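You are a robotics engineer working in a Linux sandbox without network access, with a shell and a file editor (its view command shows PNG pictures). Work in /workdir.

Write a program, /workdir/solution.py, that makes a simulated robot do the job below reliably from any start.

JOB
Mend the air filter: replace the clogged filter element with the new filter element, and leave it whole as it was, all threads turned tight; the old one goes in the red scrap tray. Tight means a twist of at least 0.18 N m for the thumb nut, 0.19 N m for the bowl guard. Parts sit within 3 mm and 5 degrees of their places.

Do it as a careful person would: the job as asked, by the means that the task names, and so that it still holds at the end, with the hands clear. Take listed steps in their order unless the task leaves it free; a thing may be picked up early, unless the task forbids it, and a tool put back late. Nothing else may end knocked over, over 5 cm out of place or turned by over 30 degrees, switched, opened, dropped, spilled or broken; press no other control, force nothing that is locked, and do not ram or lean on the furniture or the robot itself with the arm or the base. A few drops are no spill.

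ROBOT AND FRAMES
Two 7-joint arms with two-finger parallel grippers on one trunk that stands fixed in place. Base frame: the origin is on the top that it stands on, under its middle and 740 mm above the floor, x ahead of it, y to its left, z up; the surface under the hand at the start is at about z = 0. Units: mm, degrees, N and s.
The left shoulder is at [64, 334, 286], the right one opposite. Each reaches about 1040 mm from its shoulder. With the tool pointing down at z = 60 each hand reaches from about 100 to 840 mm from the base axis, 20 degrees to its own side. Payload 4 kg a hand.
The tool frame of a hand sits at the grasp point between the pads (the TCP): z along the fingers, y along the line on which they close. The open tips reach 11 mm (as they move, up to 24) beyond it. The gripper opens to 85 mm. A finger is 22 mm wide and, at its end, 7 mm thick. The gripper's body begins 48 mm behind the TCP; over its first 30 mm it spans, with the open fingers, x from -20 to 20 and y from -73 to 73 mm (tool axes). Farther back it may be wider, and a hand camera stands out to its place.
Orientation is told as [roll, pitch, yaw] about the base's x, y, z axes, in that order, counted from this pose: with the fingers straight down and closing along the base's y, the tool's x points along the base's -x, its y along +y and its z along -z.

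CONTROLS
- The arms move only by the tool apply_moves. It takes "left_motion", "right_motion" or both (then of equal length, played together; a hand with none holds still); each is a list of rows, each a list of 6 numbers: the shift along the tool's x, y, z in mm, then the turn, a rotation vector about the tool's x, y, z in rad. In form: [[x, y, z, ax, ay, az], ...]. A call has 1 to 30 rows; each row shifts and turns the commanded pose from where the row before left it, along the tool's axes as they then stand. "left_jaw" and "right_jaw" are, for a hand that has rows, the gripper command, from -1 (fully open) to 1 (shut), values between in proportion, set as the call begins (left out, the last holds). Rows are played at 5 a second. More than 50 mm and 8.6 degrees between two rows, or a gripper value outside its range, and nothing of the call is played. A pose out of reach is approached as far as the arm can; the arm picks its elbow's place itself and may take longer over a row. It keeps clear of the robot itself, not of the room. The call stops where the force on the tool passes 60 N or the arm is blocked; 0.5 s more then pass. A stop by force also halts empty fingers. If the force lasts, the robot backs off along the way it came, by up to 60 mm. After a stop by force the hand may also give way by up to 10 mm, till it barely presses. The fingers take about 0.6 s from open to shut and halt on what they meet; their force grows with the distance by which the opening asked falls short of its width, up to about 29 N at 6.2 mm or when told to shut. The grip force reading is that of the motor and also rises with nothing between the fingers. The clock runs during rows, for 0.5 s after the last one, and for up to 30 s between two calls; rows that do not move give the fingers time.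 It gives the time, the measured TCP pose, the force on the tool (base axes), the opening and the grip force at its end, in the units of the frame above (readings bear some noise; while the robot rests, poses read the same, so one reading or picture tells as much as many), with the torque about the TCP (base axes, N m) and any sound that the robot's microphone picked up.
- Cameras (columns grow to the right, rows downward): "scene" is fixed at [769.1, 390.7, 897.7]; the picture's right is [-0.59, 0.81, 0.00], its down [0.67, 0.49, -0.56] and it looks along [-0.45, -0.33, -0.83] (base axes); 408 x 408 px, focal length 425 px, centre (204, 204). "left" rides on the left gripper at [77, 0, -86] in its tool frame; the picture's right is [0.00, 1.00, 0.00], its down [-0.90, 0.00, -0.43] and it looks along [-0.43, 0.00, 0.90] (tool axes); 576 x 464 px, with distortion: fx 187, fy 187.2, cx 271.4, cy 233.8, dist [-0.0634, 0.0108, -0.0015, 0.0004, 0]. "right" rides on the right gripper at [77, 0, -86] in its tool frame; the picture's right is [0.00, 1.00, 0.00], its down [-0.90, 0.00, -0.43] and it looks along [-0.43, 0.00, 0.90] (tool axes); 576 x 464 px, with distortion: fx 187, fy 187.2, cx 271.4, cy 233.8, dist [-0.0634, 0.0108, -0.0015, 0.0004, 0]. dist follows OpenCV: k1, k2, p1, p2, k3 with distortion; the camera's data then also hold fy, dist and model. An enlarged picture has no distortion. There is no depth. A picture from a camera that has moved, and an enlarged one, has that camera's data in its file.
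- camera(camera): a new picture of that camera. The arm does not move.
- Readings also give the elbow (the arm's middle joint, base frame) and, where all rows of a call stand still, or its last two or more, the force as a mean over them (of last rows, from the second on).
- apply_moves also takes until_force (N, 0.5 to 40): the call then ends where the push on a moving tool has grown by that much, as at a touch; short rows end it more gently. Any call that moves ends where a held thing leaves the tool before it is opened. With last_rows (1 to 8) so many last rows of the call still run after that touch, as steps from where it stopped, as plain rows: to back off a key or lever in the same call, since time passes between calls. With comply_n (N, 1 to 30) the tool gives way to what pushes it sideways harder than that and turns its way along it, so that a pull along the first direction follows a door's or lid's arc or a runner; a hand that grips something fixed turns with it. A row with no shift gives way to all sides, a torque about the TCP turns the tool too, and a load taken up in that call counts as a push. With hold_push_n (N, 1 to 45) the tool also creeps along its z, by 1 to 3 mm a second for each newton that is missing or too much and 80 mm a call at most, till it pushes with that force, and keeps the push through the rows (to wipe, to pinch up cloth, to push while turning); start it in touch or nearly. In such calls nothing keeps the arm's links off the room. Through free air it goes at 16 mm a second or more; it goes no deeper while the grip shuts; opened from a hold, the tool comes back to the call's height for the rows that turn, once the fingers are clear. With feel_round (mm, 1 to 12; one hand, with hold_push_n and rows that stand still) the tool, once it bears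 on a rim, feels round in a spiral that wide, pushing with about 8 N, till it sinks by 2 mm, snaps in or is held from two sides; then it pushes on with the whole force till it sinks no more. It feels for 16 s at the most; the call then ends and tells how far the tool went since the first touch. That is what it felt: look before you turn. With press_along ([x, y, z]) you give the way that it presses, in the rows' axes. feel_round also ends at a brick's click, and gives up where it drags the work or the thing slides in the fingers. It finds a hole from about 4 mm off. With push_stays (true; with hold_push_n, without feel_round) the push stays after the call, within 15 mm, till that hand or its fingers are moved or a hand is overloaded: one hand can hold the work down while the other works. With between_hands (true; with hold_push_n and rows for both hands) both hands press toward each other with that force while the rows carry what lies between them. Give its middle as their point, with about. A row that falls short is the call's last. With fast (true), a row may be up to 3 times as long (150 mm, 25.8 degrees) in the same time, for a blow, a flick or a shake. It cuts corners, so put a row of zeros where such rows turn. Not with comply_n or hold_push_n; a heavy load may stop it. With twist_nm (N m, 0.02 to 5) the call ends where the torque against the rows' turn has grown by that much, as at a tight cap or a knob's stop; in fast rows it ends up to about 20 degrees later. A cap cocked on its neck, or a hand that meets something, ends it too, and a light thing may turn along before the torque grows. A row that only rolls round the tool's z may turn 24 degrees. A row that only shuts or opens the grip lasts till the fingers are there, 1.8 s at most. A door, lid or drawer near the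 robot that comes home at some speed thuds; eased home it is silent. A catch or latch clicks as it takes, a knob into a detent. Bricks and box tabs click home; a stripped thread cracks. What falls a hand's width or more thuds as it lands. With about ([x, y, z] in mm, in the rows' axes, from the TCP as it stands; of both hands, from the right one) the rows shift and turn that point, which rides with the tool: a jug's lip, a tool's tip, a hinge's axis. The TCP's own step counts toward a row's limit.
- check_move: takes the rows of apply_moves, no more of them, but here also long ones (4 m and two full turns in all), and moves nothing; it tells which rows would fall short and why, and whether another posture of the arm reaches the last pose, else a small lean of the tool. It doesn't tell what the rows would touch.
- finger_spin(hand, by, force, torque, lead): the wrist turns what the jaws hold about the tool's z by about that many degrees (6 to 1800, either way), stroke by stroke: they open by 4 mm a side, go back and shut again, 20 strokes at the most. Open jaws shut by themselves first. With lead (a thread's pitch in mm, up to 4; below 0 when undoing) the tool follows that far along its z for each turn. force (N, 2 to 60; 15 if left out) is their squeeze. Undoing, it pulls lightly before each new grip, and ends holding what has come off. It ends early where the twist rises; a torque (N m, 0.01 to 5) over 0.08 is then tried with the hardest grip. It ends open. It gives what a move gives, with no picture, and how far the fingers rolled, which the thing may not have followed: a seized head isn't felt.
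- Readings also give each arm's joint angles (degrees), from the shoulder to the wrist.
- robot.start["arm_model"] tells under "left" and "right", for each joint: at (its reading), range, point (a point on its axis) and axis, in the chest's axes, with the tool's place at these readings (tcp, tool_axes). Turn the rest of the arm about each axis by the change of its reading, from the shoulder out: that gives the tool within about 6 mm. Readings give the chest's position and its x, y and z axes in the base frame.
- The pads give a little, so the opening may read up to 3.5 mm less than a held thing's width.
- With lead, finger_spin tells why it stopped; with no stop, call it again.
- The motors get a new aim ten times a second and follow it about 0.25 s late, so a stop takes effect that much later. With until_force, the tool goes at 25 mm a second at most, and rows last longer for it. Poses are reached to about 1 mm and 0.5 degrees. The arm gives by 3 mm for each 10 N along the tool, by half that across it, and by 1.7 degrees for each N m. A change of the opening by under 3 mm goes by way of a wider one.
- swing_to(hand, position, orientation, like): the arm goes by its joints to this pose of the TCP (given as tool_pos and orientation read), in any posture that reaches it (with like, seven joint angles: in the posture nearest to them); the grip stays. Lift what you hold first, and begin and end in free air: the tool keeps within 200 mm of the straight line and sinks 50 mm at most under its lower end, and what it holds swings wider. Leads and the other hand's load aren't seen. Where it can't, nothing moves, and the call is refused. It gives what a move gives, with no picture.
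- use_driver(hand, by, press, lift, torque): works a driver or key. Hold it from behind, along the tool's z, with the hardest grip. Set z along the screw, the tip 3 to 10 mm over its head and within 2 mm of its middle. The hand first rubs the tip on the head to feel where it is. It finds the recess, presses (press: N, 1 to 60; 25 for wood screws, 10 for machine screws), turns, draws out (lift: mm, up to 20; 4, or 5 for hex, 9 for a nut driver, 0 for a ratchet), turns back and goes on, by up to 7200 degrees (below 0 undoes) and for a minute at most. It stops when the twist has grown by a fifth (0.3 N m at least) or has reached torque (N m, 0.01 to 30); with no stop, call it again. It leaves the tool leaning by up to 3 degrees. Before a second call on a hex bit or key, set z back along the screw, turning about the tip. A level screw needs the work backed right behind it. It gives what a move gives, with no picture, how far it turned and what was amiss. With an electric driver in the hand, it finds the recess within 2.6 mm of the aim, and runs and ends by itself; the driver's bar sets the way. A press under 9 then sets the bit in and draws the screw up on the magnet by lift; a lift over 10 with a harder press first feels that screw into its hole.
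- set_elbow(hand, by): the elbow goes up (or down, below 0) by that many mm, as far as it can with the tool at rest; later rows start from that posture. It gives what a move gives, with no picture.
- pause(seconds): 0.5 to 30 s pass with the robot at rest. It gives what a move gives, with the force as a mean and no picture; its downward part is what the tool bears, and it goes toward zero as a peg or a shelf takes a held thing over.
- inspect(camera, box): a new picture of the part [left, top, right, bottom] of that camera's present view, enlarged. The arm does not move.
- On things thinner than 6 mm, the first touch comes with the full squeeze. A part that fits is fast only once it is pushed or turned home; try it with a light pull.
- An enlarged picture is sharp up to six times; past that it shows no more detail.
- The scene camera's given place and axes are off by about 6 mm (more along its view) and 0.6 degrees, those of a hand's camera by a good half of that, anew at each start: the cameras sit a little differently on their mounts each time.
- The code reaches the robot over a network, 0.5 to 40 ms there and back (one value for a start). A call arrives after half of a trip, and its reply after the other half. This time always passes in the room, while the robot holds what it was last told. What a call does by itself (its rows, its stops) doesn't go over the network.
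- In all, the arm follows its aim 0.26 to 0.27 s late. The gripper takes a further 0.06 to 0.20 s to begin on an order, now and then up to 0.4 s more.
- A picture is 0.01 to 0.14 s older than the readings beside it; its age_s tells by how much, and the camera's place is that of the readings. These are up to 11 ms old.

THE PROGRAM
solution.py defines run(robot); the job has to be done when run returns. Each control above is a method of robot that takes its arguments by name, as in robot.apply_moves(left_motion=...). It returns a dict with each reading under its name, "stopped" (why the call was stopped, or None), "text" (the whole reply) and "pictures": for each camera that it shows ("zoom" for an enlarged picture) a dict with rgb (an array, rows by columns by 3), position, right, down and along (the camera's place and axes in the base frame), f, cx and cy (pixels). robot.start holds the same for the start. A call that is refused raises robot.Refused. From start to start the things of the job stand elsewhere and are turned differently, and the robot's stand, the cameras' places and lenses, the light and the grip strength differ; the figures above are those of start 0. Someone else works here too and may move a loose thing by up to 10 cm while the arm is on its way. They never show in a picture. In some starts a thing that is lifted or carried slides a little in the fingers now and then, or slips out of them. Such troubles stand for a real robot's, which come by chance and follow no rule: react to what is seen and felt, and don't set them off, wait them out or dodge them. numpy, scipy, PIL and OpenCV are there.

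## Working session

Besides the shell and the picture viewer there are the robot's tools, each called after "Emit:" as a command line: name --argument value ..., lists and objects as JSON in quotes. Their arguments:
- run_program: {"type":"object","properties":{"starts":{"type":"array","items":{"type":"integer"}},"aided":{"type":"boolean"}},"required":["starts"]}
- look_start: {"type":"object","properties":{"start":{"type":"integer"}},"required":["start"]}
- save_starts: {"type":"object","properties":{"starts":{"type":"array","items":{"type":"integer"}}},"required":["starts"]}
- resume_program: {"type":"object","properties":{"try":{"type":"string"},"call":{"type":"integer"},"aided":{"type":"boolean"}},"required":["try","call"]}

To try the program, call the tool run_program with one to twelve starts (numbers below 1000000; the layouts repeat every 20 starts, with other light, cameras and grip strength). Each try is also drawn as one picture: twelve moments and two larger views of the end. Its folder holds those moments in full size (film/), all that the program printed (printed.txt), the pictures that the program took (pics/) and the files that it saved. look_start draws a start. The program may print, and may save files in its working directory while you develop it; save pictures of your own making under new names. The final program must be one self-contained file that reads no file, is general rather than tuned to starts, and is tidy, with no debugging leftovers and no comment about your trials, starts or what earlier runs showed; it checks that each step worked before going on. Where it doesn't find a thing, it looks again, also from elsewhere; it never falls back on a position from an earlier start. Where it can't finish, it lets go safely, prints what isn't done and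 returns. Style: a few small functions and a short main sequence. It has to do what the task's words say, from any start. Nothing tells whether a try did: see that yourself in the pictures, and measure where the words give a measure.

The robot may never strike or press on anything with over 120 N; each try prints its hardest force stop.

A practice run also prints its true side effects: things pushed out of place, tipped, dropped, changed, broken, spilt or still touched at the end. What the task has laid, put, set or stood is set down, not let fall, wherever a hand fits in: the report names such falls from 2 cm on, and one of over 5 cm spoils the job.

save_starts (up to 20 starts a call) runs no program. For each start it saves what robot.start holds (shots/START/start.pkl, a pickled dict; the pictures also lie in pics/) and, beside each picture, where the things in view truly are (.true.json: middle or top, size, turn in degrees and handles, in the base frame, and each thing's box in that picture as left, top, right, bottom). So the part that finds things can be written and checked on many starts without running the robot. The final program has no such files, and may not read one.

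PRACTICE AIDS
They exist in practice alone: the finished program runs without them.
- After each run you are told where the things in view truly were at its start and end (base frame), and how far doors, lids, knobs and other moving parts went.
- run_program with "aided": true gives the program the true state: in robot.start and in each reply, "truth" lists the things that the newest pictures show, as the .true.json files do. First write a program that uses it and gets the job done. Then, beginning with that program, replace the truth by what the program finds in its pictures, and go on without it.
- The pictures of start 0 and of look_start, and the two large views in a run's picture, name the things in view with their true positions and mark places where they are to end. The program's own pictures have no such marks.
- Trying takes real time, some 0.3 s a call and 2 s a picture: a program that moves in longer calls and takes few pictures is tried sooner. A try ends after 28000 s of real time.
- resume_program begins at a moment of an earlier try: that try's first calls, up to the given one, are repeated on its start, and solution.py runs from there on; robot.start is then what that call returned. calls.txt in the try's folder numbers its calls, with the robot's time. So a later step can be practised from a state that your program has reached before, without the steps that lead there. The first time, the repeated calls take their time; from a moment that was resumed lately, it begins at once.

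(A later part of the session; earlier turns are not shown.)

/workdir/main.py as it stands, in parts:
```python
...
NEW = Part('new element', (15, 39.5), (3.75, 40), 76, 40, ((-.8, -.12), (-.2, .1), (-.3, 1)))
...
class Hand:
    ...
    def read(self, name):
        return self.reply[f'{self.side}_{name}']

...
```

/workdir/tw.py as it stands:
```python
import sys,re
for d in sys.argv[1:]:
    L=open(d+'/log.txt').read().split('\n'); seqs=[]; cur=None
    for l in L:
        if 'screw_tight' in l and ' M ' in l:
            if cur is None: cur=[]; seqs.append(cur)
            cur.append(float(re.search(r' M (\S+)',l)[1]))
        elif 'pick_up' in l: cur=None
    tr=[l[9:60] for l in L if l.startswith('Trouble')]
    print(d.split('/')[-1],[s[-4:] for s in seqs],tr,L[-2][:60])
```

```bash
cd /workdir && sed -n 330,900p main.py
```

```text
        if jaw is not None:
            arguments[f'{self.side}_jaw'] = 1 - 2 * min(jaw, 85) / 85
        yaw, wrist = self.aim[3], self.wrist
        self.reply = self.robot.apply_moves(**arguments, **options)
        self.aim, self.aim_axes = aim, axes
        return self.take_stock(yaw - self.sign * (self.wrist - wrist), options)

    def take_stock(self, yaw, options):
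        """Bring the aim in line with how a call ended, and make sure of the load."""
        stop, pushed = self.reply['stopped'] or '', 'hold_push_n' in options
        pose = self.pose_near(yaw if stop else self.aim[3])
        _, _, height_miss, yaw_miss, _ = abs(pose - self.aim)
        failed = (any(words in stop for words in ('limit', 'blocked'))
                  or distance(pose, self.aim) > 12
                  or not stop and (yaw_miss > 6 or height_miss > 12 and not pushed))
        if failed or 'measured' in stop:
            self.aim, self.aim_axes = pose, self.axes
        elif stop or pushed:
            turned = pose[3] - self.aim[3] if 'twist_nm' in options and stop else 0
            self.aim[2:4] = pose[2], self.aim[3] + turned
            self.aim_axes = tool_axes(turned) @ DOWN @ self.aim_axes
        if self.load:
            self.places[self.load] = pose[:2]
            if 'left the tool' in stop or not self.holds(self.load):
                name, self.load = self.load.name, None
                raise Trouble(f'the {name} slipped out of the fingers')
        require(not failed, stop or 'a pose is out of reach')
        return bool(stop)

    def holds(self, part):
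        return -5 < self.read('opening') - 2 * part.rim[0] < 3.5

    def rise_to(self, z):
        """Go straight up or down through free air, eased at both ends."""
        count = int(abs(z - self.aim[2]) / 30) + 1
        shares = (1 - np.cos(np.linspace(0, np.pi, count + 1)[1:])) / 2
        self.play(self.aim + np.outer(shares, [0, 0, z - self.aim[2], 0, 0]))

    def swing(self, goal):
        """Go to a pose by the joints, elbow up: a twisted arm would run into its stops."""
        if abs(self.read('joint angles')[2]) > 30:
            self.reply = self.robot.set_elbow(hand=self.side, by=300)
        x, y, z, yaw, lean = map(float, goal)
        outward = float(self.outward_yaw(goal))
        self.reply = self.robot.swing_to(
            hand=self.side, position=[x, y, z], orientation=[0, lean, (yaw + 180) % 360 - 180],
            like=[180 - self.sign * outward, 10, 0, 100, 0, 70, self.sign * (outward - yaw)])
        self.aim, self.aim_axes = np.array(goal), tool_axes(yaw, lean)
        self.take_stock(self.outward_yaw(self.place) - self.sign * self.wrist, {})

    def travel(self, spot, z, yaw=None, lean=0, jaw=None):
        """Up over everything on the bench, across to the spot in short legs and down to z."""
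        clear = CARRY_Z + (self.load.grip if self.load else 25)
        if yaw is None:
            yaw = np.clip(self.aim[3], *self.yaw_range(spot))
        goal = np.r_[spot, max(z, clear), yaw, lean]
        if np.linalg.norm(np.delete(goal - self.aim, 2)) > 5 or z >= clear:
            if self.aim[2] < clear - 3:
                self.rise_to(clear)
            legs = int(max(distance(goal, self.aim) / 200, abs(lean - self.aim[4]) / 30)) + 1
            for pose in np.linspace(self.aim, goal, legs + 1)[1:]:
                self.swing(pose)
        if z < clear:
            require(not self.feel_to(spot, z, 6, jaw), 'something is in the way')

    def settle(self, spot, z, within=0.6):
        """Trim away what the joints' friction leaves of a move."""
        for _ in range(6):
            error = np.r_[spot, z] - self.place
            if max(np.linalg.norm(error[:2]), abs(error[2]) / 1.5) < within:
                return
            self.play([self.aim + [*(0.7 * error), 0, 0]])

    def feel_to(self, spot, z, force, jaw=None):
        """Go slowly up or down; tell whether something stopped the hand on the way."""
        goal = np.r_[spot, z, self.aim[3:]]
        count = min(int(abs(z - self.aim[2]) / 4.5) + 1, 30)
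        return self.play(np.linspace(self.aim, goal, count + 1)[1:], jaw, until_force=force)

    def roll(self, angle, climb=0, step=23, **options):
        """Turn about the fingers' axis; give the angle that it went."""
        start = self.aim.copy()
        count = min(int(abs(angle) / step) + 1, 30)
        self.play(np.linspace(start, start + [0, 0, climb, angle, 0], count + 1)[1:], **options)
        return self.aim[3] - start[3]

    def grasp(self, part, standing_lean=0):
        """Shut the fingers; tell whether they have the part."""
        self.play([], jaw=0, rest=1)
        if self.holds(part):
            self.load, self.standing_lean = part, standing_lean
        else:
            self.release(part)
        return self.load is part

    def release(self, part, gap=16):
        self.load = None
        self.play([], jaw=2 * part.rim[0] + gap, rest=1)

    def look(self):
        return View(self.robot.camera(camera=self.side)['pictures'][self.side], self.mount)

    def zoom(self, spot, z, half):
        """An enlarged picture of a level square."""
        corners = (grid(spot, half, z, half) - self.place) @ self.axes @ DOWN
        u, v = self.finder.pixels(corners)
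        height, width = self.finder.picture['rgb'].shape[:2]
        box = np.clip([u.min(), v.min(), u.max(), v.max()],
                      [0, 0, 40, 40], [width - 41, height - 41, width - 1, height - 1])
        reply = self.robot.inspect(camera=self.side, box=[int(edge) for edge in box])
        return View(reply['pictures']['zoom'], self.mount)

    def look_down(self, spot, z=LOOK_Z):
        """Bring the camera as nearly over the spot as the arm reaches."""
        reach = distance(spot, self.shoulder)
        over = np.clip(reach + self.camera_seat['position'][0], 220, 600) / reach
        self.travel(self.shoulder + (spot - self.shoulder) * over, z, self.outward_yaw(spot))

    def load_offset(self):
        """Where the top of the load shows from the TCP, or None if it is far from there."""
        part = self.load
        view = self.zoom(self.place, self.place[2] - part.grip + part.core[1], part.rim[0] + 8)
        view = View({**view.picture, **self.camera_seat}, self.mount)
        score, offset = sight(view, part, (0, 0), -part.grip, within=7)
        return offset if score > 0.3 else None


# ---------------------------------------------------------------- the job

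class Job:
    """The working hand, the filter's axis, where each part is and how far it is unscrewed."""

    def __init__(self, robot):
        self.troubles = Trouble, robot.Refused
        self.hands = [Hand(robot, side) for side in ('left', 'right')]
        self.hand, self.undone = self.hands[0], Counter()
        self.places = self.bench = self.axis = self.tray = None

    def get_ready(self):
        """Find the filter, give the job to the hand on its side and move the other one away."""
        for x in (300, 450, None):
            views = [hand.look() for hand in self.hands]
            benches = [bench_tint(view) for view in views]
            score, self.axis = best(pick_out(view, bench, GUARD, (420, 0), GUARD.seat, 300, 1.5)
                                    for view, bench in zip(views, benches))
            if score > 0.3:
                break
            require(x, 'the filter is not to be seen')
            for hand in self.hands:
                hand.travel(np.array([x, hand.sign * 170]), 400)
        worker = int(self.axis[1] < 0)
        self.hand, self.bench, idle = self.hands[worker], benches[worker], self.hands[1 - worker]
        idle.travel(np.array([350, idle.sign * 300]), 440)
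        self.places = self.hand.places
        self.places.update(dict.fromkeys((*COVERS, OLD), self.axis))
        self.places[NEW] = best(pick_out(view, bench, NEW, (420, 0), 0, 400, 1.5)
                                for view, bench in zip(views, benches))[1]
        trays = [pick_out_tray(view, bench) for view, bench in zip(views, benches)]
        self.tray = next(spot for spot in (*trays, self.axis) if spot is not None)

    def calibrate(self):
        """Look at the guard from several sides to learn the filter's axis and the camera's seat."""
        hand, top, sightings = self.hand, GUARD.seat + GUARD.core[1], []

        def take_in(view, within, step, slack):
            score, point = best(sight(view, GUARD, self.axis, GUARD.seat, within, step, scale)
                                for scale in np.linspace(1 - slack, 1 + slack, 7))
            require(score > 0.35, 'the top of the guard is not to be made out')
            return view, point

        hand.look_down(self.axis)
        for turn, height in ((None, None), (240, 45), (120, 45), (0, 45), (0, 0)):
            if turn is not None:
                hand.travel(self.axis, top + height, hand.yaw_range(self.axis)[0] + turn, jaw=85)
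            sightings.append(take_in(hand.zoom(self.axis, top, 45), 18, 0.4, 0.12))
            hand.mount, self.axis, _ = fit_mount(sightings, top)
        sightings = [take_in(View(view.picture, hand.mount), 3, 0.15, 0.045)
                     for view, _ in sightings]
        hand.mount, self.axis, misfit = fit_mount(sightings, top)
        require(misfit < 1, 'the views of the guard do not agree')

    def room(self, view, around, half, part):
        """A function that tells how much bare bench there is round points, but for the part."""
        step = 3
        points = grid(around, half, 0, step)
        bare = ndimage.median_filter(is_bench(view.tints(points) - self.bench), 5)
        if not self.hand.load:
            bare |= distance(points, self.places[part]) < 1.5 * part.rim[0] + 15
        for other, place in self.places.items():
            if other is not part:
                bare &= distance(points, place) > other.rim[0] + 10
        depth = ndimage.distance_transform_edt(bare) - ndimage.distance_transform_edt(~bare)
        return lambda at: step * ndimage.map_coordinates(
            depth, np.moveaxis((at - points[0, 0, :2])[..., ::-1] / step, -1, 0),
            order=1, mode='nearest')

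    def crowding(self, room, spot, yaw):
        """How near fingers and camera come to other things at a yaw; a long roll counts too."""
        gaps = room(spot + HAND_OUTLINE @ tool_axes(yaw)[:2, :2].T)
        return (np.maximum(40 - gaps, 0) ** 2).sum() + abs(yaw - self.hand.aim[3]) / 2

    def roomiest_yaw(self, room, spot):
        yaws = np.linspace(*self.hand.yaw_range(spot), 36)[1:-1]
        return min(yaws, key=lambda yaw: self.crowding(room, spot, yaw))

    def viewpoints(self, first):
        """The given spot, then spots all over the bench, the nearest first."""
        spots = [np.array([x, self.axis[1] + self.hand.sign * y])
                 for x in (150, 350, 550, 750) for y in (-50, 180)]
        return [first, *sorted(spots, key=lambda spot: distance(spot, first))]

    def spot_part(self, view, part, around):
        """Score, place and heading of a part on the bench; no heading if it stands."""
        standing = (*pick_out(view, self.bench, part, around, 0, 160, 0.7), None)
        if standing[0] > 0.55:
            return standing
        others = [place for other, place in self.places.items() if other is not part]
        fallen = pick_out_fallen(view, self.bench, part, around, 160, [self.axis, *others])
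        return fallen if fallen[0] > 0.7 else standing

    def find(self, part):
        """Search until the part is under the camera; give that picture and the part's heading."""
        for spot in self.viewpoints(self.places[part]):
            for _ in range(3):
                self.hand.look_down(spot)
                view = self.hand.zoom(spot, 0, 185)
                score, seen, heading = self.spot_part(view, part, spot)
                if score < 0.45:
                    break
                if distance(seen, spot) < 25 and score > 0.55:
                    self.places[part] = seen
                    return view, heading
                spot = seen
        raise Trouble(f'the {part.name} is not to be seen')

    def stand_up(self, part, facings):
        """Grip a fallen part at the first of these yaws that has the camera at its top end,
        tip it upright and park it."""
        hand, middle, (radius, length) = self.hand, self.places[part], part.rim
        for facing in facings:
            yaw = np.clip(facing, *hand.yaw_range(middle, WRIST_LIMIT))
            along = tool_axes(facing)[:2, 0]
            end = middle + along * (part.core[1] - length / 2)
            hand.travel(end, radius + 45, yaw, jaw=2 * radius + 20)
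            if sight_end(hand.zoom(end, radius, radius + 10), part, end, along) > 0.32:
                hand.travel(middle + along * max(length / 2 - 21, 0), max(radius + 11, 27), yaw)
                require(hand.grasp(part, standing_lean=75 if length > 2 * radius else 50),
                        f'the fingers missed the fallen {part.name}')
                return self.park()
        raise Trouble(f'the top of the fallen {part.name} is not to be made out')

    def turn_over(self, part):
        """Grip the load afresh leaning back, then tip it forward till it falls over.
        If it stays on its side, tip it further the same way round."""
        hand, back = self.hand, -40
        self.park(leaning=True)
        hand.travel(self.places[part], part.core[1] + 45, lean=back)
        self.close_on(part, back)
        hand.standing_lean = 70
        self.park()
        _, heading = self.find(part)
        if heading is not None:
            self.stand_up(part, [heading - 90 + hand.sign * 90])

    def make_ready(self, part):
        """Find a part, move taller parts away from it and stand it up; give the room round it."""
        for _ in range(4):
            view, heading = self.find(part)
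            spot = self.places[part]
            room, outward = self.room(view, spot, 150, part), self.hand.outward_yaw(spot)
            near = [tall for tall in (GUARD, BOWL) if tall.rim[1] > part.rim[1]
                    and not self.on_filter(tall) and distance(self.places[tall], spot) < 100]
            if near:
                self.take_off(near[0])
            elif heading is not None:
                facings = outward + (heading - outward + np.array([0, 180])) % 360 - 180
                self.stand_up(part, sorted(facings, key=partial(self.crowding, room, spot)))
            else:
                return room
        raise Trouble(f'the {part.name} does not stand free')

    def close_on(self, part, lean):
        """Go down to a part and grip it; give how far it sits from the TCP along the tool's x."""
        hand, spot = self.hand, self.places[part]
        aim, z = spot - 10 * hand.aim_axes[:2, 2], part.grip + min(abs(lean) / 10, 2)
        require(not hand.feel_to(aim, z + 1, 6), f'the way to the {part.name} is barred')
        hand.settle(aim, z)
        offset = (spot - hand.place[:2]) @ hand.axes[:2, 0]
        require(hand.grasp(part, lean), f'the fingers missed the {part.name}')
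        return offset

    def pick_up(self, part):
        """Take a part from the bench, top up and with the hand upright; give its offset."""
        hand, room = self.hand, self.make_ready(part)
        spot = self.places[part]
        lean = hand.lean_for(spot)
        yaw = hand.outward_yaw(spot) if lean else self.roomiest_yaw(room, spot)
        hand.travel(spot, part.core[1] + 45, yaw, lean, jaw=2 * part.rim[0] + 26)
        view = hand.zoom(spot, part.core[1], part.rim[0] + 15)
        score, spot = sight(view, part, spot, 0, within=12)
        require(score > 0.35, f'the {part.name} is no longer where it was')
        self.places[part] = spot
        offset = self.close_on(part, lean)
        if lean:
            self.park()
            return self.pick_up(part)
        if is_upturned(view, part, spot):
            self.turn_over(part)
            raise Trouble(f'the {part.name} lay upside down and was turned over')
        return offset

    def set_down(self, spot, floor, lean=0):
        """Lower the load until it stands, let go and rise."""
        hand, part = self.hand, self.hand.load
        hand.travel(spot, floor + part.grip + 40, lean=lean)
        require(hand.feel_to(spot, floor + 12, 3), f'the {part.name} did not come to stand')
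        hand.release(part, gap=24)
        hand.rise_to(CARRY_Z + 25)

    def free_spot(self, room, leaning):
        """A bare patch on the hand's own side of the filter. A leaning hand lies towards the
        bench's edge, so it needs room there, and its wrist allows that only far from the robot."""
        hand = self.hand
        spots = np.mgrid[200:700:10, 0:400:10].reshape(2, -1).T * (1, hand.sign) + (0, self.axis[1])
        gaps, reach = np.minimum(room(spots), 85), distance(spots, hand.shoulder)
        gaps[(reach < 280) | (reach > 620)] = 0
        if leaning:
            gaps[reach < 480] = 0
            for other, back in product(self.places.keys() - {hand.load}, (60, 120, 180)):
                behind = spots + (0, hand.sign * back)
                gaps = np.minimum(gaps, distance(behind, self.places[other]) - 60)
        choice = (gaps - distance(spots, self.axis) / 10).argmax()
        require(gaps[choice] > 40, f'there is no free place for the {hand.load.name}')
        return spots[choice]

    def park(self, leaning=False):
        """Stand the load on the bench; if asked, where a leaning hand can get at it."""
        hand, lean = self.hand, self.hand.standing_lean
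        lookout, height = self.axis + [0, hand.sign * 100], CARRY_Z + hand.load.grip
        hand.travel(lookout, height, np.clip(hand.sign * 270, *hand.yaw_range(lookout)))
        room = self.room(hand.look(), lookout, 360, hand.load)
        spot = self.free_spot(room, leaning or lean)
        sideways = hand.sign * (90 if lean > 0 else 270)
        yaw = sideways if leaning or lean else self.roomiest_yaw(room, spot)
        hand.travel(spot, height, yaw)
        self.set_down(spot, 0, lean)

    def find_tray(self):
        """Search the bench until the tray is under the camera; give that picture."""
        for spot in self.viewpoints(self.tray):
            for _ in range(3):
                self.hand.look_down(spot, CARRY_Z + OLD.grip)
                view = self.hand.look()
                seen = pick_out_tray(view, self.bench)
                if seen is None:
                    break
                if distance(seen, spot) < 25:
                    self.tray = seen
                    return view
                spot = seen
        raise Trouble('the scrap tray is not to be seen')

    def in_tray(self, part):
        view = self.find_tray()
        return shows_in_tray(view, self.bench, part, self.tray) > 0.3

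    def grip_height(self, part, turn=0):
        """The TCP's height for a part on the filter, once it is undone by a further turn."""
        rise = (self.undone[part] + turn) * part.pitch / 360
        return part.seat + part.grip + np.clip(rise, 0, THREAD_LENGTH)

    def regrip(self, part, way):
        """Let go, roll one way as far as the wrist allows and grip the part where it now is."""
        hand, z = self.hand, self.grip_height(part)
        hand.release(part, gap=14)
        hand.roll(way * hand.spare_roll(way), z - hand.aim[2])
        hand.settle(self.axis, z, within=1)
        require(hand.grasp(part), f'the fingers lost the {part.name}')

    def stroke(self, part, angle, **options):
        """Turn a part along its thread by the angle at most; above 0 undoes it."""
        hand, way = self.hand, np.sign(angle)
        if hand.spare_roll(way) < min(abs(angle), 60):
            self.regrip(part, -way)
        angle = way * min(abs(angle), hand.spare_roll(way))
        climb = self.grip_height(part, angle) - self.grip_height(part)
        self.undone[part] += hand.roll(angle, climb, **options)

    def is_fast(self):
        """Pull lightly to tell whether the thread holds the load."""
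        return self.hand.feel_to(self.hand.aim[:2], self.hand.aim[2] + 12, 6)

    def unscrew(self, part):
        whole = 360 * THREAD_LENGTH / part.pitch
        self.stroke(part, 12, step=3)
        for _ in range(25):
            if self.undone[part] > whole and not self.is_fast():
                return
            self.stroke(part, max(whole + 40 - self.undone[part], 120))
        raise Trouble(f'the {part.name} does not come off')

    def catch_thread(self, part):
        """Press the part lightly on its thread and turn it until it holds."""
        self.undone[part] = 360 * THREAD_LENGTH / part.pitch
        self.stroke(part, -90, hold_push_n=4, twist_nm=0.2)
        self.regrip(part, 1)
        self.stroke(part, -250, hold_push_n=4, twist_nm=0.2)
        require(self.is_fast(), f'the thread of the {part.name} did not catch')
        self.regrip(part, 1)

    def screw_tight(self, part):
        """Run the part down its thread, then tighten it in small steps, feeling the twist."""
        twist, firm_steps, runs_from = 0, 0, np.inf
        while twist < 1.7 * TIGHT and firm_steps < 3:
            require(self.undone[part] > -720, f'the {part.name} does not get tight')
            if 40 < self.undone[part] <= runs_from:
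                self.stroke(part, 35 - self.undone[part], twist_nm=0.2)
                resisted = self.hand.reply['stopped']
            else:
                self.stroke(part, -3 if twist > 0.08 else -7, rest=2)
                twist = self.hand.read('torque')[2]
                firm_steps += twist > TIGHT
                resisted = twist > 0.12
            if resisted:
                runs_from = self.undone[part] - 15
        require(self.undone[part] < 300, f'the {part.name} jammed on its thread')

    def pull_off(self, part):
        """Grip a part on the filter, undo it and lift it clear; tell whether it was there."""
        hand, z = self.hand, self.grip_height(part)
        yaw = hand.yaw_range(self.axis)[0] if part.pitch else None
        hand.travel(self.axis, z + 40, yaw, jaw=2 * part.rim[0] + 20)
        require(not hand.feel_to(self.axis, z + 1, 6), f'the way to the {part.name} is barred')
        hand.settle(self.axis, z)
        if not hand.grasp(part):
            return False
        if part.pitch:
            self.unscrew(part)
        stuck = hand.feel_to(self.axis, CARRY_Z + part.grip, 15)
        require(not stuck, f'the {part.name} sticks on the filter')
        return True

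    def lower_on(self, part, offset):
        """Bring the load over the filter, see that it has not slid, and lower it to its rest."""
        hand, as_gripped = self.hand, self.hand.load_offset()
        require(as_gripped is not None and distance(as_gripped, (0, 0)) < 4,
                f'the {part.name} sits badly in the fingers')
        yaw = np.clip(hand.aim[3], *hand.yaw_range(self.axis) + (100, 0))
        spot = self.axis - offset * tool_axes(yaw)[:2, 0]
        above = (BOWL_TOP if part is GUARD else STUD_TOP) + 8 + part.grip
        hand.travel(spot, CARRY_Z + part.grip, yaw)
        now = hand.load_offset()
        require(now is not None and distance(now, as_gripped) < 0.7,
                f'the {part.name} slid in the fingers')
        hand.rise_to(above)
        hand.settle(spot, above)
        rest = part.seat + part.grip + THREAD_LENGTH * bool(part.pitch)
        hand.feel_to(spot, rest - 6, 5)
        if part is NUT and hand.place[2] < rest - 2.5:  # its faces look alike; only one catches
            hand.feel_to(spot, above, 10)
            self.turn_over(part)
            raise Trouble(f'the {part.name} slid over its thread and was turned over')
        for _ in range(3):
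            if hand.place[2] > rest + 1.5:
                hand.play([], rest=2, hold_push_n=5, feel_round=3)
        require(abs(hand.place[2] - rest) < 2, f'the {part.name} does not go down to its place')

    def on_filter(self, part):
        return distance(self.places[part], self.axis) < 25

    def take(self, part):
        """Get a part into the hand, from the filter or from where it fell."""
        if not (self.on_filter(part) and self.pull_off(part)):
            self.pick_up(part)

    def take_off(self, part):
        self.take(part)
        self.park()

    def scrap(self, part):
        """Stand a part in the middle of the tray, unless it has already fallen in."""
        if self.on_filter(part) or not self.in_tray(part):
            self.take(part)
            self.find_tray()
            self.set_down(self.tray, TRAY_FLOOR)
            require(self.in_tray(part), f'the {part.name} is not in the tray')

    def put_on(self, part):
        """Fetch a part, seat it on the filter and tighten it if it has a thread."""
        if self.on_filter(part):
            self.take_off(part)
        self.lower_on(part, self.pick_up(part))
        if part.pitch:
            self.catch_thread(part)
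            self.screw_tight(part)
        self.hand.release(part)
        self.hand.rise_to(CARRY_Z + 25)

    def recover(self):
        """Get the hand empty and clear after a step went wrong."""
        hand, part = self.hand, self.hand.load
        if part:
            try:
                if not hand.feel_to(hand.aim[:2], CARRY_Z + part.grip, 10):
                    self.park()
            except self.troubles as trouble:
                print(f'Could not park the {part.name}: {trouble}.')
        if hand.load:
            hand.feel_to(hand.aim[:2], 12, 3)
            hand.release(part)
        hand.rise_to(max(hand.aim[2], CARRY_Z + 25))

    def insist(self, step, *arguments, tries=8):
        """Do a step, starting it afresh whenever it goes wrong."""
        for left in reversed(range(tries)):
            try:
                return step(*arguments)
            except self.troubles as trouble:
                print(f'Trouble: {trouble}.')
                with suppress(*self.troubles):
                    self.recover()
                require(left, str(trouble))


def run(robot):
    job = Job(robot)
    steps = [*((f'take off the {part.name}', job.take_off, part) for part in COVERS),
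             (f'scrap the {OLD.name}', job.scrap, OLD),
             *((f'fit the {part.name}', job.put_on, part) for part in (NEW, *reversed(COVERS)))]
    try:
        job.insist(job.get_ready)
        job.insist(job.calibrate)
        while steps:
            job.insist(*steps[0][1:])
            del steps[0]
        job.hand.rise_to(LOOK_Z)
        print('The filter is mended.')
    except job.troubles as trouble:
        print(f'Stopped, as {trouble}. Not done: ' + ', '.join(step[0] for step in steps) + '.')
```

```bash
cd /workdir && ls; cat off.py; cat dbg.py; ls -d */042* 2>/dev/null | head -60; grep -l "new element" */042*/printed.txt | head -30
```

```text
__pycache__
brief.py
carry.py
dbg.py
drop.py
drop2.py
ed.py
lay.py
lay2.py
lay3.py
lay4.py
lib0.py
lib1.py
lib2.py
main.py
off.py
old
pics
psheet.py
runs
sheet.py
shots
solution.py
start0
t1.py
t2.py
t3.py
t4.py
tw.py
v
vis.py
import json, glob, re, numpy as np, main as M
from PIL import Image
def load(run, n):
    f = glob.glob(f'runs/{run}/pics/{n:03d}_*.json')[0]
    p = json.load(open(f)); p = {k: (np.array(v) if isinstance(v, list) else v) for k, v in p.items()}
    p['rgb'] = np.array(Image.open(f[:-4] + 'png').convert('RGB'))
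    log = open(f'runs/{run}/log.txt').read()
    mount = np.array(json.loads(re.findall(r'fit_mount \[\] (.*)', log)[-1])[0])
    axis = np.array(json.loads(re.findall(r'fit_mount \[\] (.*)', log)[-1])[1])
    b = re.findall(r'bench_tint \[\] \[(.*)\]', log)[int(axis[1] < 0)]
    return M.View(p, mount), np.array(b.split(), float), axis
def zooms(run): return [int(f[-12:-9]) for f in sorted(glob.glob(f'runs/{run}/pics/*_zoom.png'))]


# ---- development logging
import time as _t, sys as _s, builtins as _b
_f = open('log.txt', 'w')
def _w(*a): _b.print(*a, file=_f, flush=True)
def print(*a): _w(*a); _b.print(*a)
class _Proxy:
    def __init__(s, robot): s._r = robot; s.start = robot.start; s.Refused = robot.Refused; s.n = 0; s.t0=_t.time()
    def __getattr__(s, name):
        def call(**kw):
            s.n += 1
            who = []; f = _s._getframe(1)
            while f and len(who) < 5 and f.f_code.co_name not in ('insist', 'run'):
                who.append(f.f_code.co_name); f = f.f_back
            r = getattr(s._r, name)(**kw)
            h = kw.get('camera') or kw.get('hand') or ('left' if 'left_motion' in kw else 'right')
            if name == 'apply_moves':
                aim = _s._getframe(1).f_locals.get('aim')
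                _w(s.n, r['clock'], '/'.join(who[:0:-1]), len(kw[h + '_motion']), r[h + '_tool_pos'], 'e', np.round(np.array(r[h + '_tool_pos']) - aim[:3], 1).tolist(), r[h + '_orientation'], 'j7', r[h + '_joint angles'][6],
                      'F', r.get(h + '_mean force', r[h + '_ft_force']), 'M', r[h + '_torque'][2], 'el', r[h+'_elbow'][2], 'gf', r[h+'_grip_force'], 'op', r[h + '_opening'], (r['stopped'] or '').split('): ')[-1][:150],
                      {k: v for k, v in r.items() if not k.startswith(('left', 'right', 'chest', 'clock', 'text', 'truth', 'pictures', 'stopped'))} or '')
            elif name in ('swing_to', 'set_elbow'): _w(s.n, r['clock'], name, '/'.join(who[::-1]), r[h + '_tool_pos'], r[h + '_orientation'], r[h + '_joint angles'], 'op', r[h + '_opening'], r['stopped'] or '')
            else: _w(s.n, name, '/'.join(who[::-1]), f'real {_t.time()-s.t0:.0f}')
            return r
        return call
def _log(fn):
    def g(*a, **k):
        r = fn(*a, **k)
        _w('   >', fn.__name__, [x.name for x in a if isinstance(x, Part)], [np.round(x, 2).tolist() for x in r] if isinstance(r, tuple) else r)
        return r
    return g
for _n in ('sight', 'sight_end', 'pick_out_fallen', 'pick_out', 'pick_out_tray', 'shows_in_tray', 'fit_mount', 'bench_tint'): globals()[_n] = _log(globals()[_n])
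_run = run
def run(robot): _run(_Proxy(robot))
runs/042_start100
runs/042_start105
runs/042_start107
runs/042_start108
runs/042_start110
runs/042_start113
runs/042_start115
runs/042_start118
runs/042_start100/printed.txt
runs/042_start105/printed.txt
runs/042_start107/printed.txt
runs/042_start108/printed.txt
runs/042_start113/printed.txt
runs/042_start115/printed.txt
runs/042_start118/printed.txt
```

```bash
cd /workdir && for r in runs/042_*; do echo == $r; grep -n "pick_out_fallen \['new" $r/log.txt | cut -c1-120 | head -30; done; cat runs/042_start100/printed.txt | head -30
```

```text
== runs/042_start100
584:   > pick_out_fallen ['new element'] [0.56, [594.98, 213.17], 0]
588:   > pick_out_fallen ['new element'] [0.69, [265.25, -78.5], 75]
592:   > pick_out_fallen ['new element'] [0.95, [635.2, 17.3], 75]
596:   > pick_out_fallen ['new element'] [0.95, [635.03, 17.76], 75]
== runs/042_start105
321:   > pick_out_fallen ['new element'] [0.75, [327.61, 92.17], 100]
325:   > pick_out_fallen ['new element'] [0.75, [327.41, 95.44], 105]
338:   > pick_out_fallen ['new element'] [0.74, [324.07, 106.97], 10]
346:   > pick_out_fallen ['new element'] [0.74, [317.49, 114.56], 100]
== runs/042_start107
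== runs/042_start108
701:   > pick_out_fallen ['new element'] [0.95, [558.32, -292.32], 90]
== runs/042_start110
== runs/042_start113
356:   > pick_out_fallen ['new element'] [0.95, [594.78, 335.26], 175]
360:   > pick_out_fallen ['new element'] [0.94, [595.33, 335.3], 175]
517:   > pick_out_fallen ['new element'] [0.94, [327.41, 276.27], 150]
521:   > pick_out_fallen ['new element'] [0.95, [327.95, 276.0], 150]
546:   > pick_out_fallen ['new element'] [0.95, [327.54, 275.61], 150]
620:   > pick_out_fallen ['new element'] [0.95, [625.97, 324.0], 90]
== runs/042_start115
688:   > pick_out_fallen ['new element'] [0.95, [375.93, 220.77], 130]
== runs/042_start118
547:   > pick_out_fallen ['new element'] [0.27, [475.9, -384.1], 105]
DROP thumb nut at [428. 142. 217.] -> ([463, 234, 7], 0)
  OK ([449, 225, 7], 0)
DROP new element at [592. 130. 142.] -> ([593, 129, 20], 0)
  OK ([520, 95, 20], 0)
DROP bowl at [477. 224. 270.] -> ([549, 252, 24], 90)
  OK ([559, 204, 52], 0)
DROP baffle disc at [357. 237. 215.] -> ([464, 273, 6], 180)
Trouble: the baffle disc lay upside down and was turned over.
  OK ([560, 324, 6], 0)
Trouble: the new element is no longer where it was.
DROP new element at [389.  83. 230.] -> ([634, 17, 15], 90)
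  OK ([531, 84, 20], 0)
DROP bowl guard at [346. 150. 280.] -> ([345, 214, 28], 90)
  OK ([341, 245, 52], 0)
```

```bash
cd /workdir && for p in 'new element' 'clogged element' "bowl'" 'bowl guard' 'thumb nut' 'baffle'; do echo "== $p"; grep -h "pick_out_fallen \['$p" runs/0[34]*/log.txt | sed -E 's/.*\] \[([-0-9.]+), \[.*/\1/' | sort -n | uniq -c | awk '{printf "%s:%s ", $2, $1}'; echo; done
```

```text
== new element
0.27:1 0.56:1 0.69:1 0.74:2 0.75:2 0.94:3 0.95:14 0.96:4 
== clogged element
0.01:3 0.02:2 0.03:1 0.04:1 0.05:8 0.06:8 0.07:3 0.08:1 0.09:1 0.1:3 0.11:8 0.12:9 0.13:2 0.15:1 0.16:5 0.17:5 0.18:4 0.2:3 0.21:3 0.25:3 0.26:3 0.27:2 0.28:1 0.31:1 0.32:1 0.33:4 0.35:2 0.41:1 0.46:1 0.49:1 0.5:1 0.55:1 0.6:1 0.61:1 0.64:2 0.65:1 0.67:1 0.89:1 0.96:1 
== bowl'
0.5:1 0.53:1 0.85:1 0.92:3 0.94:1 0.96:1 0.97:4 
== bowl guard
0.64:3 0.65:1 0.66:3 0.67:3 0.7:3 0.71:2 0.72:7 0.73:3 0.74:1 0.78:2 0.79:2 0.8:1 0.87:1 0.88:1 0.9:3 
== thumb nut
0.0:18 0.16:1 0.27:1 0.28:1 0.34:1 0.36:1 0.39:1 0.4:1 0.41:1 0.42:1 0.47:1 0.51:2 0.53:1 0.57:1 0.87:1 0.88:3 0.89:1 0.91:1 0.92:7 0.93:3 0.94:11 0.95:6 0.96:5 0.97:3 
== baffle
0.0:27 0.88:3 
```

```bash
cd /workdir && python - <<'E'
s=open('main.py').read()
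a="""        return fallen if fallen[0] > 0.7 else standing
"""
b="""        needed = 0.85 if part is NEW else 0.7  # a corner of white paper must not pass for it
        return fallen if fallen[0] > needed else standing
"""
assert s.count(a)==1
open('main.py','w').write(s.replace(a,b))
E
cp main.py old/main_v9.py; awk 'length>100' main.py; python -m pyflakes main.py 2>&1 | head; cat main.py dbg.py > solution.py; python -c "import main"
```

```text
python3.13: No module named pyflakes
```

Emit:
run_program --starts '[124,125,126,127,128,129,130,131,132,133,134,135]'

```text
start 124: the program ran to its end; ended at 774 s after 369 calls; force stops 0; side effects: none; picture: runs/043_start124/film.png
truly, at the start (base frame, mm): swirl ring middle [390.0, -85.0, 71.0], turned 0.0 degrees; new filter element middle [231.0, -124.0, 20.0], turned -126.0 degrees; clear filter bowl middle [390.0, -85.0, 112.0], turned 0.0 degrees; bowl guard middle [390.0, -85.0, 103.0], turned 0.0 degrees; clogged filter element middle [390.0, -85.0, 96.0], turned 0.0 degrees; scrap top [625.0, -85.0, 4.0], turned 0.0 degrees; air filter leaflet middle [452.0, 146.0, 133.0], turned 8.0 degrees
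truly, at the end (base frame, mm): new filter element middle [390.0, -86.0, 96.0], turned -127.0 degrees; clear filter bowl middle [391.0, -85.0, 112.0], turned 39.0 degrees; thumb nut middle [390.0, -85.0, 135.0], turned -86.0 degrees; bowl guard middle [390.0, -85.0, 103.0], turned -118.0 degrees; clogged filter element middle [625.0, -83.0, 24.0], turned 40.0 degrees; scrap top [625.0, -85.0, 4.0], turned 0.0 degrees; air filter leaflet middle [452.0, 146.0, 133.0], turned 8.0 degrees; red scrap tray middle [625.0, -85.0, 18.0], turned 0.0 degrees
The filter is mended.

start 125: the program ran to its end; ended at 783 s after 373 calls; force stops 0; side effects: none; picture: runs/043_start125/film.png
truly, at the start (base frame, mm): swirl ring middle [390.0, -85.0, 71.0], turned 0.0 degrees; new filter element middle [272.0, -11.0, 20.0], turned -74.0 degrees; clear filter bowl middle [390.0, -85.0, 112.0], turned 0.0 degrees; bowl guard middle [390.0, -85.0, 103.0], turned 0.0 degrees; clogged filter element middle [390.0, -85.0, 96.0], turned 0.0 degrees; scrap top [625.0, -85.0, 4.0], turned 0.0 degrees; air filter leaflet middle [506.0, 203.0, 133.0], turned 10.0 degrees; red scrap tray middle [625.0, -85.0, 18.0], turned 0.0 degrees
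truly, at the end (base frame, mm): new filter element middle [389.0, -85.0, 96.0], turned -74.0 degrees; clear filter bowl middle [391.0, -85.0, 112.0], turned 93.0 degrees; thumb nut middle [390.0, -85.0, 135.0], turned 35.0 degrees; bowl guard middle [390.0, -85.0, 103.0], turned -149.0 degrees; clogged filter element middle [625.0, -84.0, 24.0], turned 25.0 degrees; scrap top [625.0, -85.0, 4.0], turned 0.0 degrees; red scrap tray middle [625.0, -85.0, 18.0], turned 0.0 degrees; air filter leaflet middle [506.0, 203.0, 133.0], turned 10.0 degrees
The filter is mended.

start 126: the program ran to its end; ended at 753 s after 373 calls; force stops 0; side effects: none; picture: runs/043_start126/film.png
truly, at the start (base frame, mm): swirl ring middle [410.0, 85.0, 71.0], turned 180.0 degrees; new filter element middle [630.0, 171.0, 20.0], turned -171.0 degrees; clear filter bowl middle [410.0, 85.0, 112.0], turned 180.0 degrees; bowl guard middle [410.0, 85.0, 103.0], turned 180.0 degrees; clogged filter element middle [410.0, 85.0, 96.0], turned 180.0 degrees; scrap top [175.0, 85.0, 4.0], turned 180.0 degrees; air filter leaflet middle [436.0, -215.0, 133.0], turned 164.0 degrees; red scrap tray middle [175.0, 85.0, 18.0], turned 180.0 degrees
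truly, at the end (base frame, mm): swirl ring middle [410.0, 85.0, 71.0], turned 180.0 degrees; new filter element middle [411.0, 85.0, 96.0], turned -171.0 degrees; baffle disc middle [411.0, 85.0, 122.0], turned -177.0 degrees; clear filter bowl middle [411.0, 85.0, 112.0], turned 153.0 degrees; thumb nut middle [410.0, 85.0, 135.0], turned -175.0 degrees; bowl guard middle [410.0, 85.0, 103.0], turned -112.0 degrees; clogged filter element middle [176.0, 87.0, 24.0], turned 111.0 degrees; scrap top [175.0, 85.0, 4.0], turned 180.0 degrees; air filter leaflet middle [436.0, -215.0, 133.0], turned 164.0 degrees; red scrap tray middle [175.0, 85.0, 18.0], turned 180.0 degrees
The filter is mended.

start 127: the program ran to its end; ended at 742 s after 358 calls; force stops 0; side effects: none; picture: runs/043_start127/film.png
truly, at the start (base frame, mm): swirl ring middle [410.0, 85.0, 71.0], turned 180.0 degrees; new filter element middle [502.0, -1.0, 20.0], turned -58.0 degrees; clear filter bowl middle [410.0, 85.0, 112.0], turned 180.0 degrees; bowl guard middle [410.0, 85.0, 103.0], turned 180.0 degrees; scrap top [175.0, 85.0, 4.0], turned 180.0 degrees; air filter leaflet middle [427.0, -215.0, 133.0], turned 171.0 degrees; red scrap tray middle [175.0, 85.0, 18.0], turned 180.0 degrees
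truly, at the end (base frame, mm): swirl ring middle [410.0, 84.0, 71.0], turned 180.0 degrees; new filter element middle [411.0, 84.0, 96.0], turned -58.0 degrees; baffle disc middle [410.0, 85.0, 122.0], turned 162.0 degrees; clear filter bowl middle [410.0, 84.0, 112.0], turned 153.0 degrees; thumb nut middle [410.0, 85.0, 135.0], turned -114.0 degrees; bowl guard middle [410.0, 85.0, 103.0], turned -110.0 degrees; clogged filter element middle [175.0, 83.0, 24.0], turned 75.0 degrees; scrap top [175.0, 85.0, 4.0], turned 180.0 degrees; air filter leaflet middle [427.0, -215.0, 133.0], turned 171.0 degrees; red scrap tray middle [175.0, 85.0, 18.0], turned 180.0 degrees
The filter is mended.

start 128: the program ran to its end; ended at 758 s after 373 calls; force stops 0; side effects: none; picture: runs/043_start128/film.png
truly, at the start (base frame, mm): swirl ring middle [390.0, -85.0, 71.0], turned 0.0 degrees; new filter element middle [127.0, 41.0, 20.0], turned -35.0 degrees; clear filter bowl middle [390.0, -85.0, 112.0], turned 0.0 degrees; bowl guard middle [390.0, -85.0, 103.0], turned 0.0 degrees; clogged filter element middle [390.0, -85.0, 96.0], turned 0.0 degrees; scrap top [625.0, -85.0, 4.0], turned 0.0 degrees; air filter leaflet middle [485.0, 156.0, 133.0], turned 10.0 degrees; red scrap tray middle [625.0, -85.0, 18.0], turned 0.0 degrees
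truly, at the end (base frame, mm): swirl ring middle [390.0, -84.0, 71.0], turned 0.0 degrees; new filter element middle [390.0, -84.0, 96.0], turned -35.0 degrees; clear filter bowl middle [390.0, -85.0, 112.0], turned 87.0 degrees; thumb nut middle [390.0, -85.0, 135.0], turned 68.0 degrees; bowl guard middle [390.0, -85.0, 103.0], turned -157.0 degrees; clogged filter element middle [625.0, -83.0, 24.0], turned 25.0 degrees; scrap top [625.0, -85.0, 4.0], turned 0.0 degrees; air filter leaflet middle [485.0, 156.0, 133.0], turned 10.0 degrees; red scrap tray middle [625.0, -85.0, 18.0], turned 0.0 degrees
The filter is mended.

start 129: the program ran to its end; ended at 799 s after 358 calls; force stops 0; side effects: none; picture: runs/043_start129/film.png
truly, at the start (base frame, mm): swirl ring middle [390.0, -85.0, 71.0], turned 0.0 degrees; new filter element middle [346.0, -211.0, 20.0], turned 102.0 degrees; clear filter bowl middle [390.0, -85.0, 112.0], turned 0.0 degrees; bowl guard middle [390.0, -85.0, 103.0], turned 0.0 degrees; clogged filter element middle [390.0, -85.0, 96.0], turned 0.0 degrees; scrap top [625.0, -85.0, 4.0], turned 0.0 degrees; air filter leaflet middle [475.0, 122.0, 133.0], turned 1.0 degrees
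truly, at the end (base frame, mm): swirl ring middle [390.0, -86.0, 71.0], turned -1.0 degrees; new filter element middle [390.0, -86.0, 96.0], turned 102.0 degrees; clear filter bowl middle [390.0, -85.0, 112.0], turned -126.0 degrees; thumb nut middle [390.0, -85.0, 135.0], turned -74.0 degrees; bowl guard middle [390.0, -85.0, 103.0], turned -132.0 degrees; clogged filter element middle [625.0, -84.0, 24.0], turned 40.0 degrees; scrap top [625.0, -85.0, 4.0], turned 0.0 degrees; air filter leaflet middle [475.0, 122.0, 133.0], turned 1.0 degrees; red scrap tray middle [625.0, -85.0, 18.0], turned 0.0 degrees
The filter is mended.

start 130: the program ran to its end; ended at 749 s after 374 calls; force stops 0; side effects: none; picture: runs/043_start130/film.png
truly, at the start (base frame, mm): new filter element middle [247.0, -148.0, 20.0], turned -114.0 degrees; clear filter bowl middle [390.0, -85.0, 112.0], turned 0.0 degrees; bowl guard middle [390.0, -85.0, 103.0], turned 0.0 degrees; clogged filter element middle [390.0, -85.0, 96.0], turned 0.0 degrees; scrap top [625.0, -85.0, 4.0], turned 0.0 degrees; air filter leaflet middle [473.0, 140.0, 133.0], turned 8.0 degrees; red scrap tray middle [625.0, -85.0, 18.0], turned 0.0 degrees
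truly, at the end (base frame, mm): swirl ring middle [390.0, -85.0, 71.0], turned 0.0 degrees; new filter element middle [389.0, -85.0, 96.0], turned -114.0 degrees; clear filter bowl middle [390.0, -86.0, 112.0], turned 28.0 degrees; bowl guard middle [390.0, -85.0, 103.0], turned -123.0 degrees; clogged filter element middle [626.0, -83.0, 24.0], turned 9.0 degrees; scrap top [625.0, -85.0, 4.0], turned 0.0 degrees; air filter leaflet middle [473.0, 140.0, 133.0], turned 8.0 degrees; red scrap tray middle [625.0, -85.0, 18.0], turned 0.0 degrees
The filter is mended.

start 131: the program ran to its end; ended at 877 s after 420 calls; force stops 0; side effects: none; picture: runs/043_start131/film.png
truly, at the start (base frame, mm): new filter element middle [248.0, -207.0, 20.0], turned -176.0 degrees; clear filter bowl middle [390.0, -85.0, 112.0], turned 0.0 degrees; bowl guard middle [390.0, -85.0, 103.0], turned 0.0 degrees; scrap top [625.0, -85.0, 4.0], turned 0.0 degrees; air filter leaflet middle [462.0, 174.0, 133.0], turned 12.0 degrees
truly, at the end (base frame, mm): new filter element middle [390.0, -86.0, 96.0], turned 48.0 degrees; clear filter bowl middle [390.0, -85.0, 112.0], turned -149.0 degrees; bowl guard middle [390.0, -85.0, 103.0], turned -153.0 degrees; clogged filter element middle [626.0, -82.0, 24.0], turned 98.0 degrees; scrap top [625.0, -85.0, 4.0], turned 0.0 degrees; air filter leaflet middle [462.0, 174.0, 133.0], turned 12.0 degrees; red scrap tray middle [625.0, -85.0, 18.0], turned 0.0 degrees
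Trouble: the new element is no longer where it was.
Trouble: the baffle disc slid in the fingers.
The filter is mended.

start 132: the program ran to its end; ended at 753 s after 347 calls; force stops 0; side effects: none; picture: runs/043_start132/film.png
truly, at the start (base frame, mm): swirl ring middle [390.0, -85.0, 71.0], turned 0.0 degrees; new filter element middle [353.0, -7.0, 20.0], turned -55.0 degrees; clear filter bowl middle [390.0, -85.0, 112.0], turned 0.0 degrees; bowl guard middle [390.0, -85.0, 103.0], turned 0.0 degrees; clogged filter element middle [390.0, -85.0, 96.0], turned 0.0 degrees; scrap top [625.0, -85.0, 4.0], turned 0.0 degrees; air filter leaflet middle [505.0, 206.0, 133.0], turned 1.0 degrees
truly, at the end (base frame, mm): new filter element middle [390.0, -85.0, 96.0], turned -55.0 degrees; clear filter bowl middle [390.0, -85.0, 112.0], turned -100.0 degrees; bowl guard middle [390.0, -85.0, 103.0], turned -137.0 degrees; clogged filter element middle [624.0, -85.0, 24.0], turned 12.0 degrees; scrap top [625.0, -85.0, 4.0], turned 0.0 degrees; red scrap tray middle [625.0, -85.0, 18.0], turned 0.0 degrees; air filter leaflet middle [505.0, 206.0, 133.0], turned 1.0 degrees
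The filter is mended.

start 133: the program ran to its end; ended at 784 s after 370 calls; force stops 0; side effects: none; picture: runs/043_start133/film.png
truly, at the start (base frame, mm): swirl ring middle [460.0, 85.0, 71.0], turned 180.0 degrees; new filter element middle [742.0, 31.0, 20.0], turned -35.0 degrees; clear filter bowl middle [460.0, 85.0, 112.0], turned 180.0 degrees; bowl guard middle [460.0, 85.0, 103.0], turned 180.0 degrees; scrap top [225.0, 85.0, 4.0], turned 180.0 degrees; air filter leaflet middle [383.0, -103.0, 133.0], turned 178.0 degrees; red scrap tray middle [225.0, 85.0, 18.0], turned 180.0 degrees
truly, at the end (base frame, mm): swirl ring middle [460.0, 85.0, 71.0], turned 180.0 degrees; new filter element middle [460.0, 84.0, 96.0], turned -102.0 degrees; baffle disc middle [461.0, 85.0, 122.0], turned 136.0 degrees; clear filter bowl middle [460.0, 85.0, 112.0], turned 151.0 degrees; thumb nut middle [460.0, 85.0, 135.0], turned -110.0 degrees; bowl guard middle [460.0, 85.0, 103.0], turned -71.0 degrees; clogged filter element middle [227.0, 84.0, 24.0], turned 119.0 degrees; scrap top [225.0, 85.0, 4.0], turned 180.0 degrees; air filter leaflet middle [383.0, -103.0, 133.0], turned 178.0 degrees; red scrap tray middle [225.0, 85.0, 18.0], turned 180.0 degrees
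The filter is mended.

start 134: the program ran to its end; ended at 760 s after 362 calls; force stops 0; side effects: none; picture: runs/043_start134/film.png
truly, at the start (base frame, mm): swirl ring middle [390.0, -85.0, 71.0], turned 0.0 degrees; new filter element middle [192.0, -73.0, 20.0], turned -35.0 degrees; clear filter bowl middle [390.0, -85.0, 112.0], turned 0.0 degrees; bowl guard middle [390.0, -85.0, 103.0], turned 0.0 degrees; clogged filter element middle [390.0, -85.0, 96.0], turned 0.0 degrees; scrap top [625.0, -85.0, 4.0], turned 0.0 degrees; air filter leaflet middle [431.0, 148.0, 133.0], turned -17.0 degrees
truly, at the end (base frame, mm): swirl ring middle [390.0, -85.0, 71.0], turned 0.0 degrees; new filter element middle [390.0, -86.0, 96.0], turned -36.0 degrees; clear filter bowl middle [390.0, -84.0, 112.0], turned 63.0 degrees; thumb nut middle [390.0, -85.0, 135.0], turned -95.0 degrees; bowl guard middle [390.0, -85.0, 103.0], turned -124.0 degrees; clogged filter element middle [626.0, -82.0, 24.0], turned 19.0 degrees; scrap top [625.0, -85.0, 4.0], turned 0.0 degrees; air filter leaflet middle [431.0, 148.0, 133.0], turned -17.0 degrees; red scrap tray middle [625.0, -85.0, 18.0], turned 0.0 degrees
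The filter is mended.

start 135: the program ran to its end; ended at 731 s after 356 calls; force stops 0; side effects: none; picture: runs/043_start135/film.png
truly, at the start (base frame, mm): new filter element middle [368.0, 230.0, 20.0], turned 76.0 degrees; clear filter bowl middle [410.0, 85.0, 112.0], turned 180.0 degrees; bowl guard middle [410.0, 85.0, 103.0], turned 180.0 degrees; scrap top [175.0, 85.0, 4.0], turned 180.0 degrees; air filter leaflet middle [339.0, -220.0, 133.0], turned 178.0 degrees
truly, at the end (base frame, mm): swirl ring middle [410.0, 85.0, 71.0], turned 180.0 degrees; new filter element middle [411.0, 85.0, 96.0], turned 152.0 degrees; clear filter bowl middle [410.0, 84.0, 112.0], turned -172.0 degrees; thumb nut middle [410.0, 85.0, 135.0], turned -126.0 degrees; bowl guard middle [410.0, 85.0, 103.0], turned -147.0 degrees; clogged filter element middle [175.0, 86.0, 24.0], turned 68.0 degrees; scrap top [175.0, 85.0, 4.0], turned 180.0 degrees; air filter leaflet middle [339.0, -220.0, 133.0], turned 178.0 degrees; red scrap tray middle [175.0, 85.0, 18.0], turned 180.0 degrees
The filter is mended.
```

```bash
cd /workdir && python tw.py runs/043_* | cut -c1-260
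```

```text
043_start124 [[0.29, 0.26, 0.31, 0.37], [0.21, 0.27, 0.31, 0.32]] [] The filter is mended.
043_start125 [[0.15, 0.35, 0.18, 0.29], [0.26, 0.29, 0.33, 0.34]] [] The filter is mended.
043_start126 [[0.28, 0.21, 0.37, 0.37], [0.26, 0.3, 0.37, 0.37]] [] The filter is mended.
043_start127 [[0.25, 0.28, 0.41, 0.41], [0.23, 0.3, 0.32, 0.3]] [] The filter is mended.
043_start128 [[0.27, 0.33, 0.22, 0.37], [0.24, 0.31, 0.35, 0.31]] [] The filter is mended.
043_start129 [[0.2, 0.28, 0.27, 0.27], [0.26, 0.31, 0.36, 0.34]] [] The filter is mended.
043_start130 [[0.18, 0.23, 0.32, 0.38], [0.21, 0.29, 0.32, 0.34]] [] The filter is mended.
043_start131 [[0.31, 0.2, 0.1, 0.28], [0.26, 0.33, 0.35, 0.32]] ['the new element is no longer where it was.', 'the baffle disc slid in the fingers.'] The filter is mended.
043_start132 [[0.15, 0.09, 0.03, 0.4], [0.23, 0.34, 0.32, 0.35]] [] The filter is mended.
043_start133 [[0.29, 0.32, 0.25, 0.28], [0.24, 0.29, 0.29, 0.31]] [] The filter is mended.
043_start134 [[-0.02, 0.34, 0.3, 0.32], [0.21, 0.29, 0.29, 0.34]] [] The filter is mended.
043_start135 [[0.15, 0.14, 0.38, 0.43], [0.27, 0.26, 0.37, 0.35]] [] The filter is mended.
```

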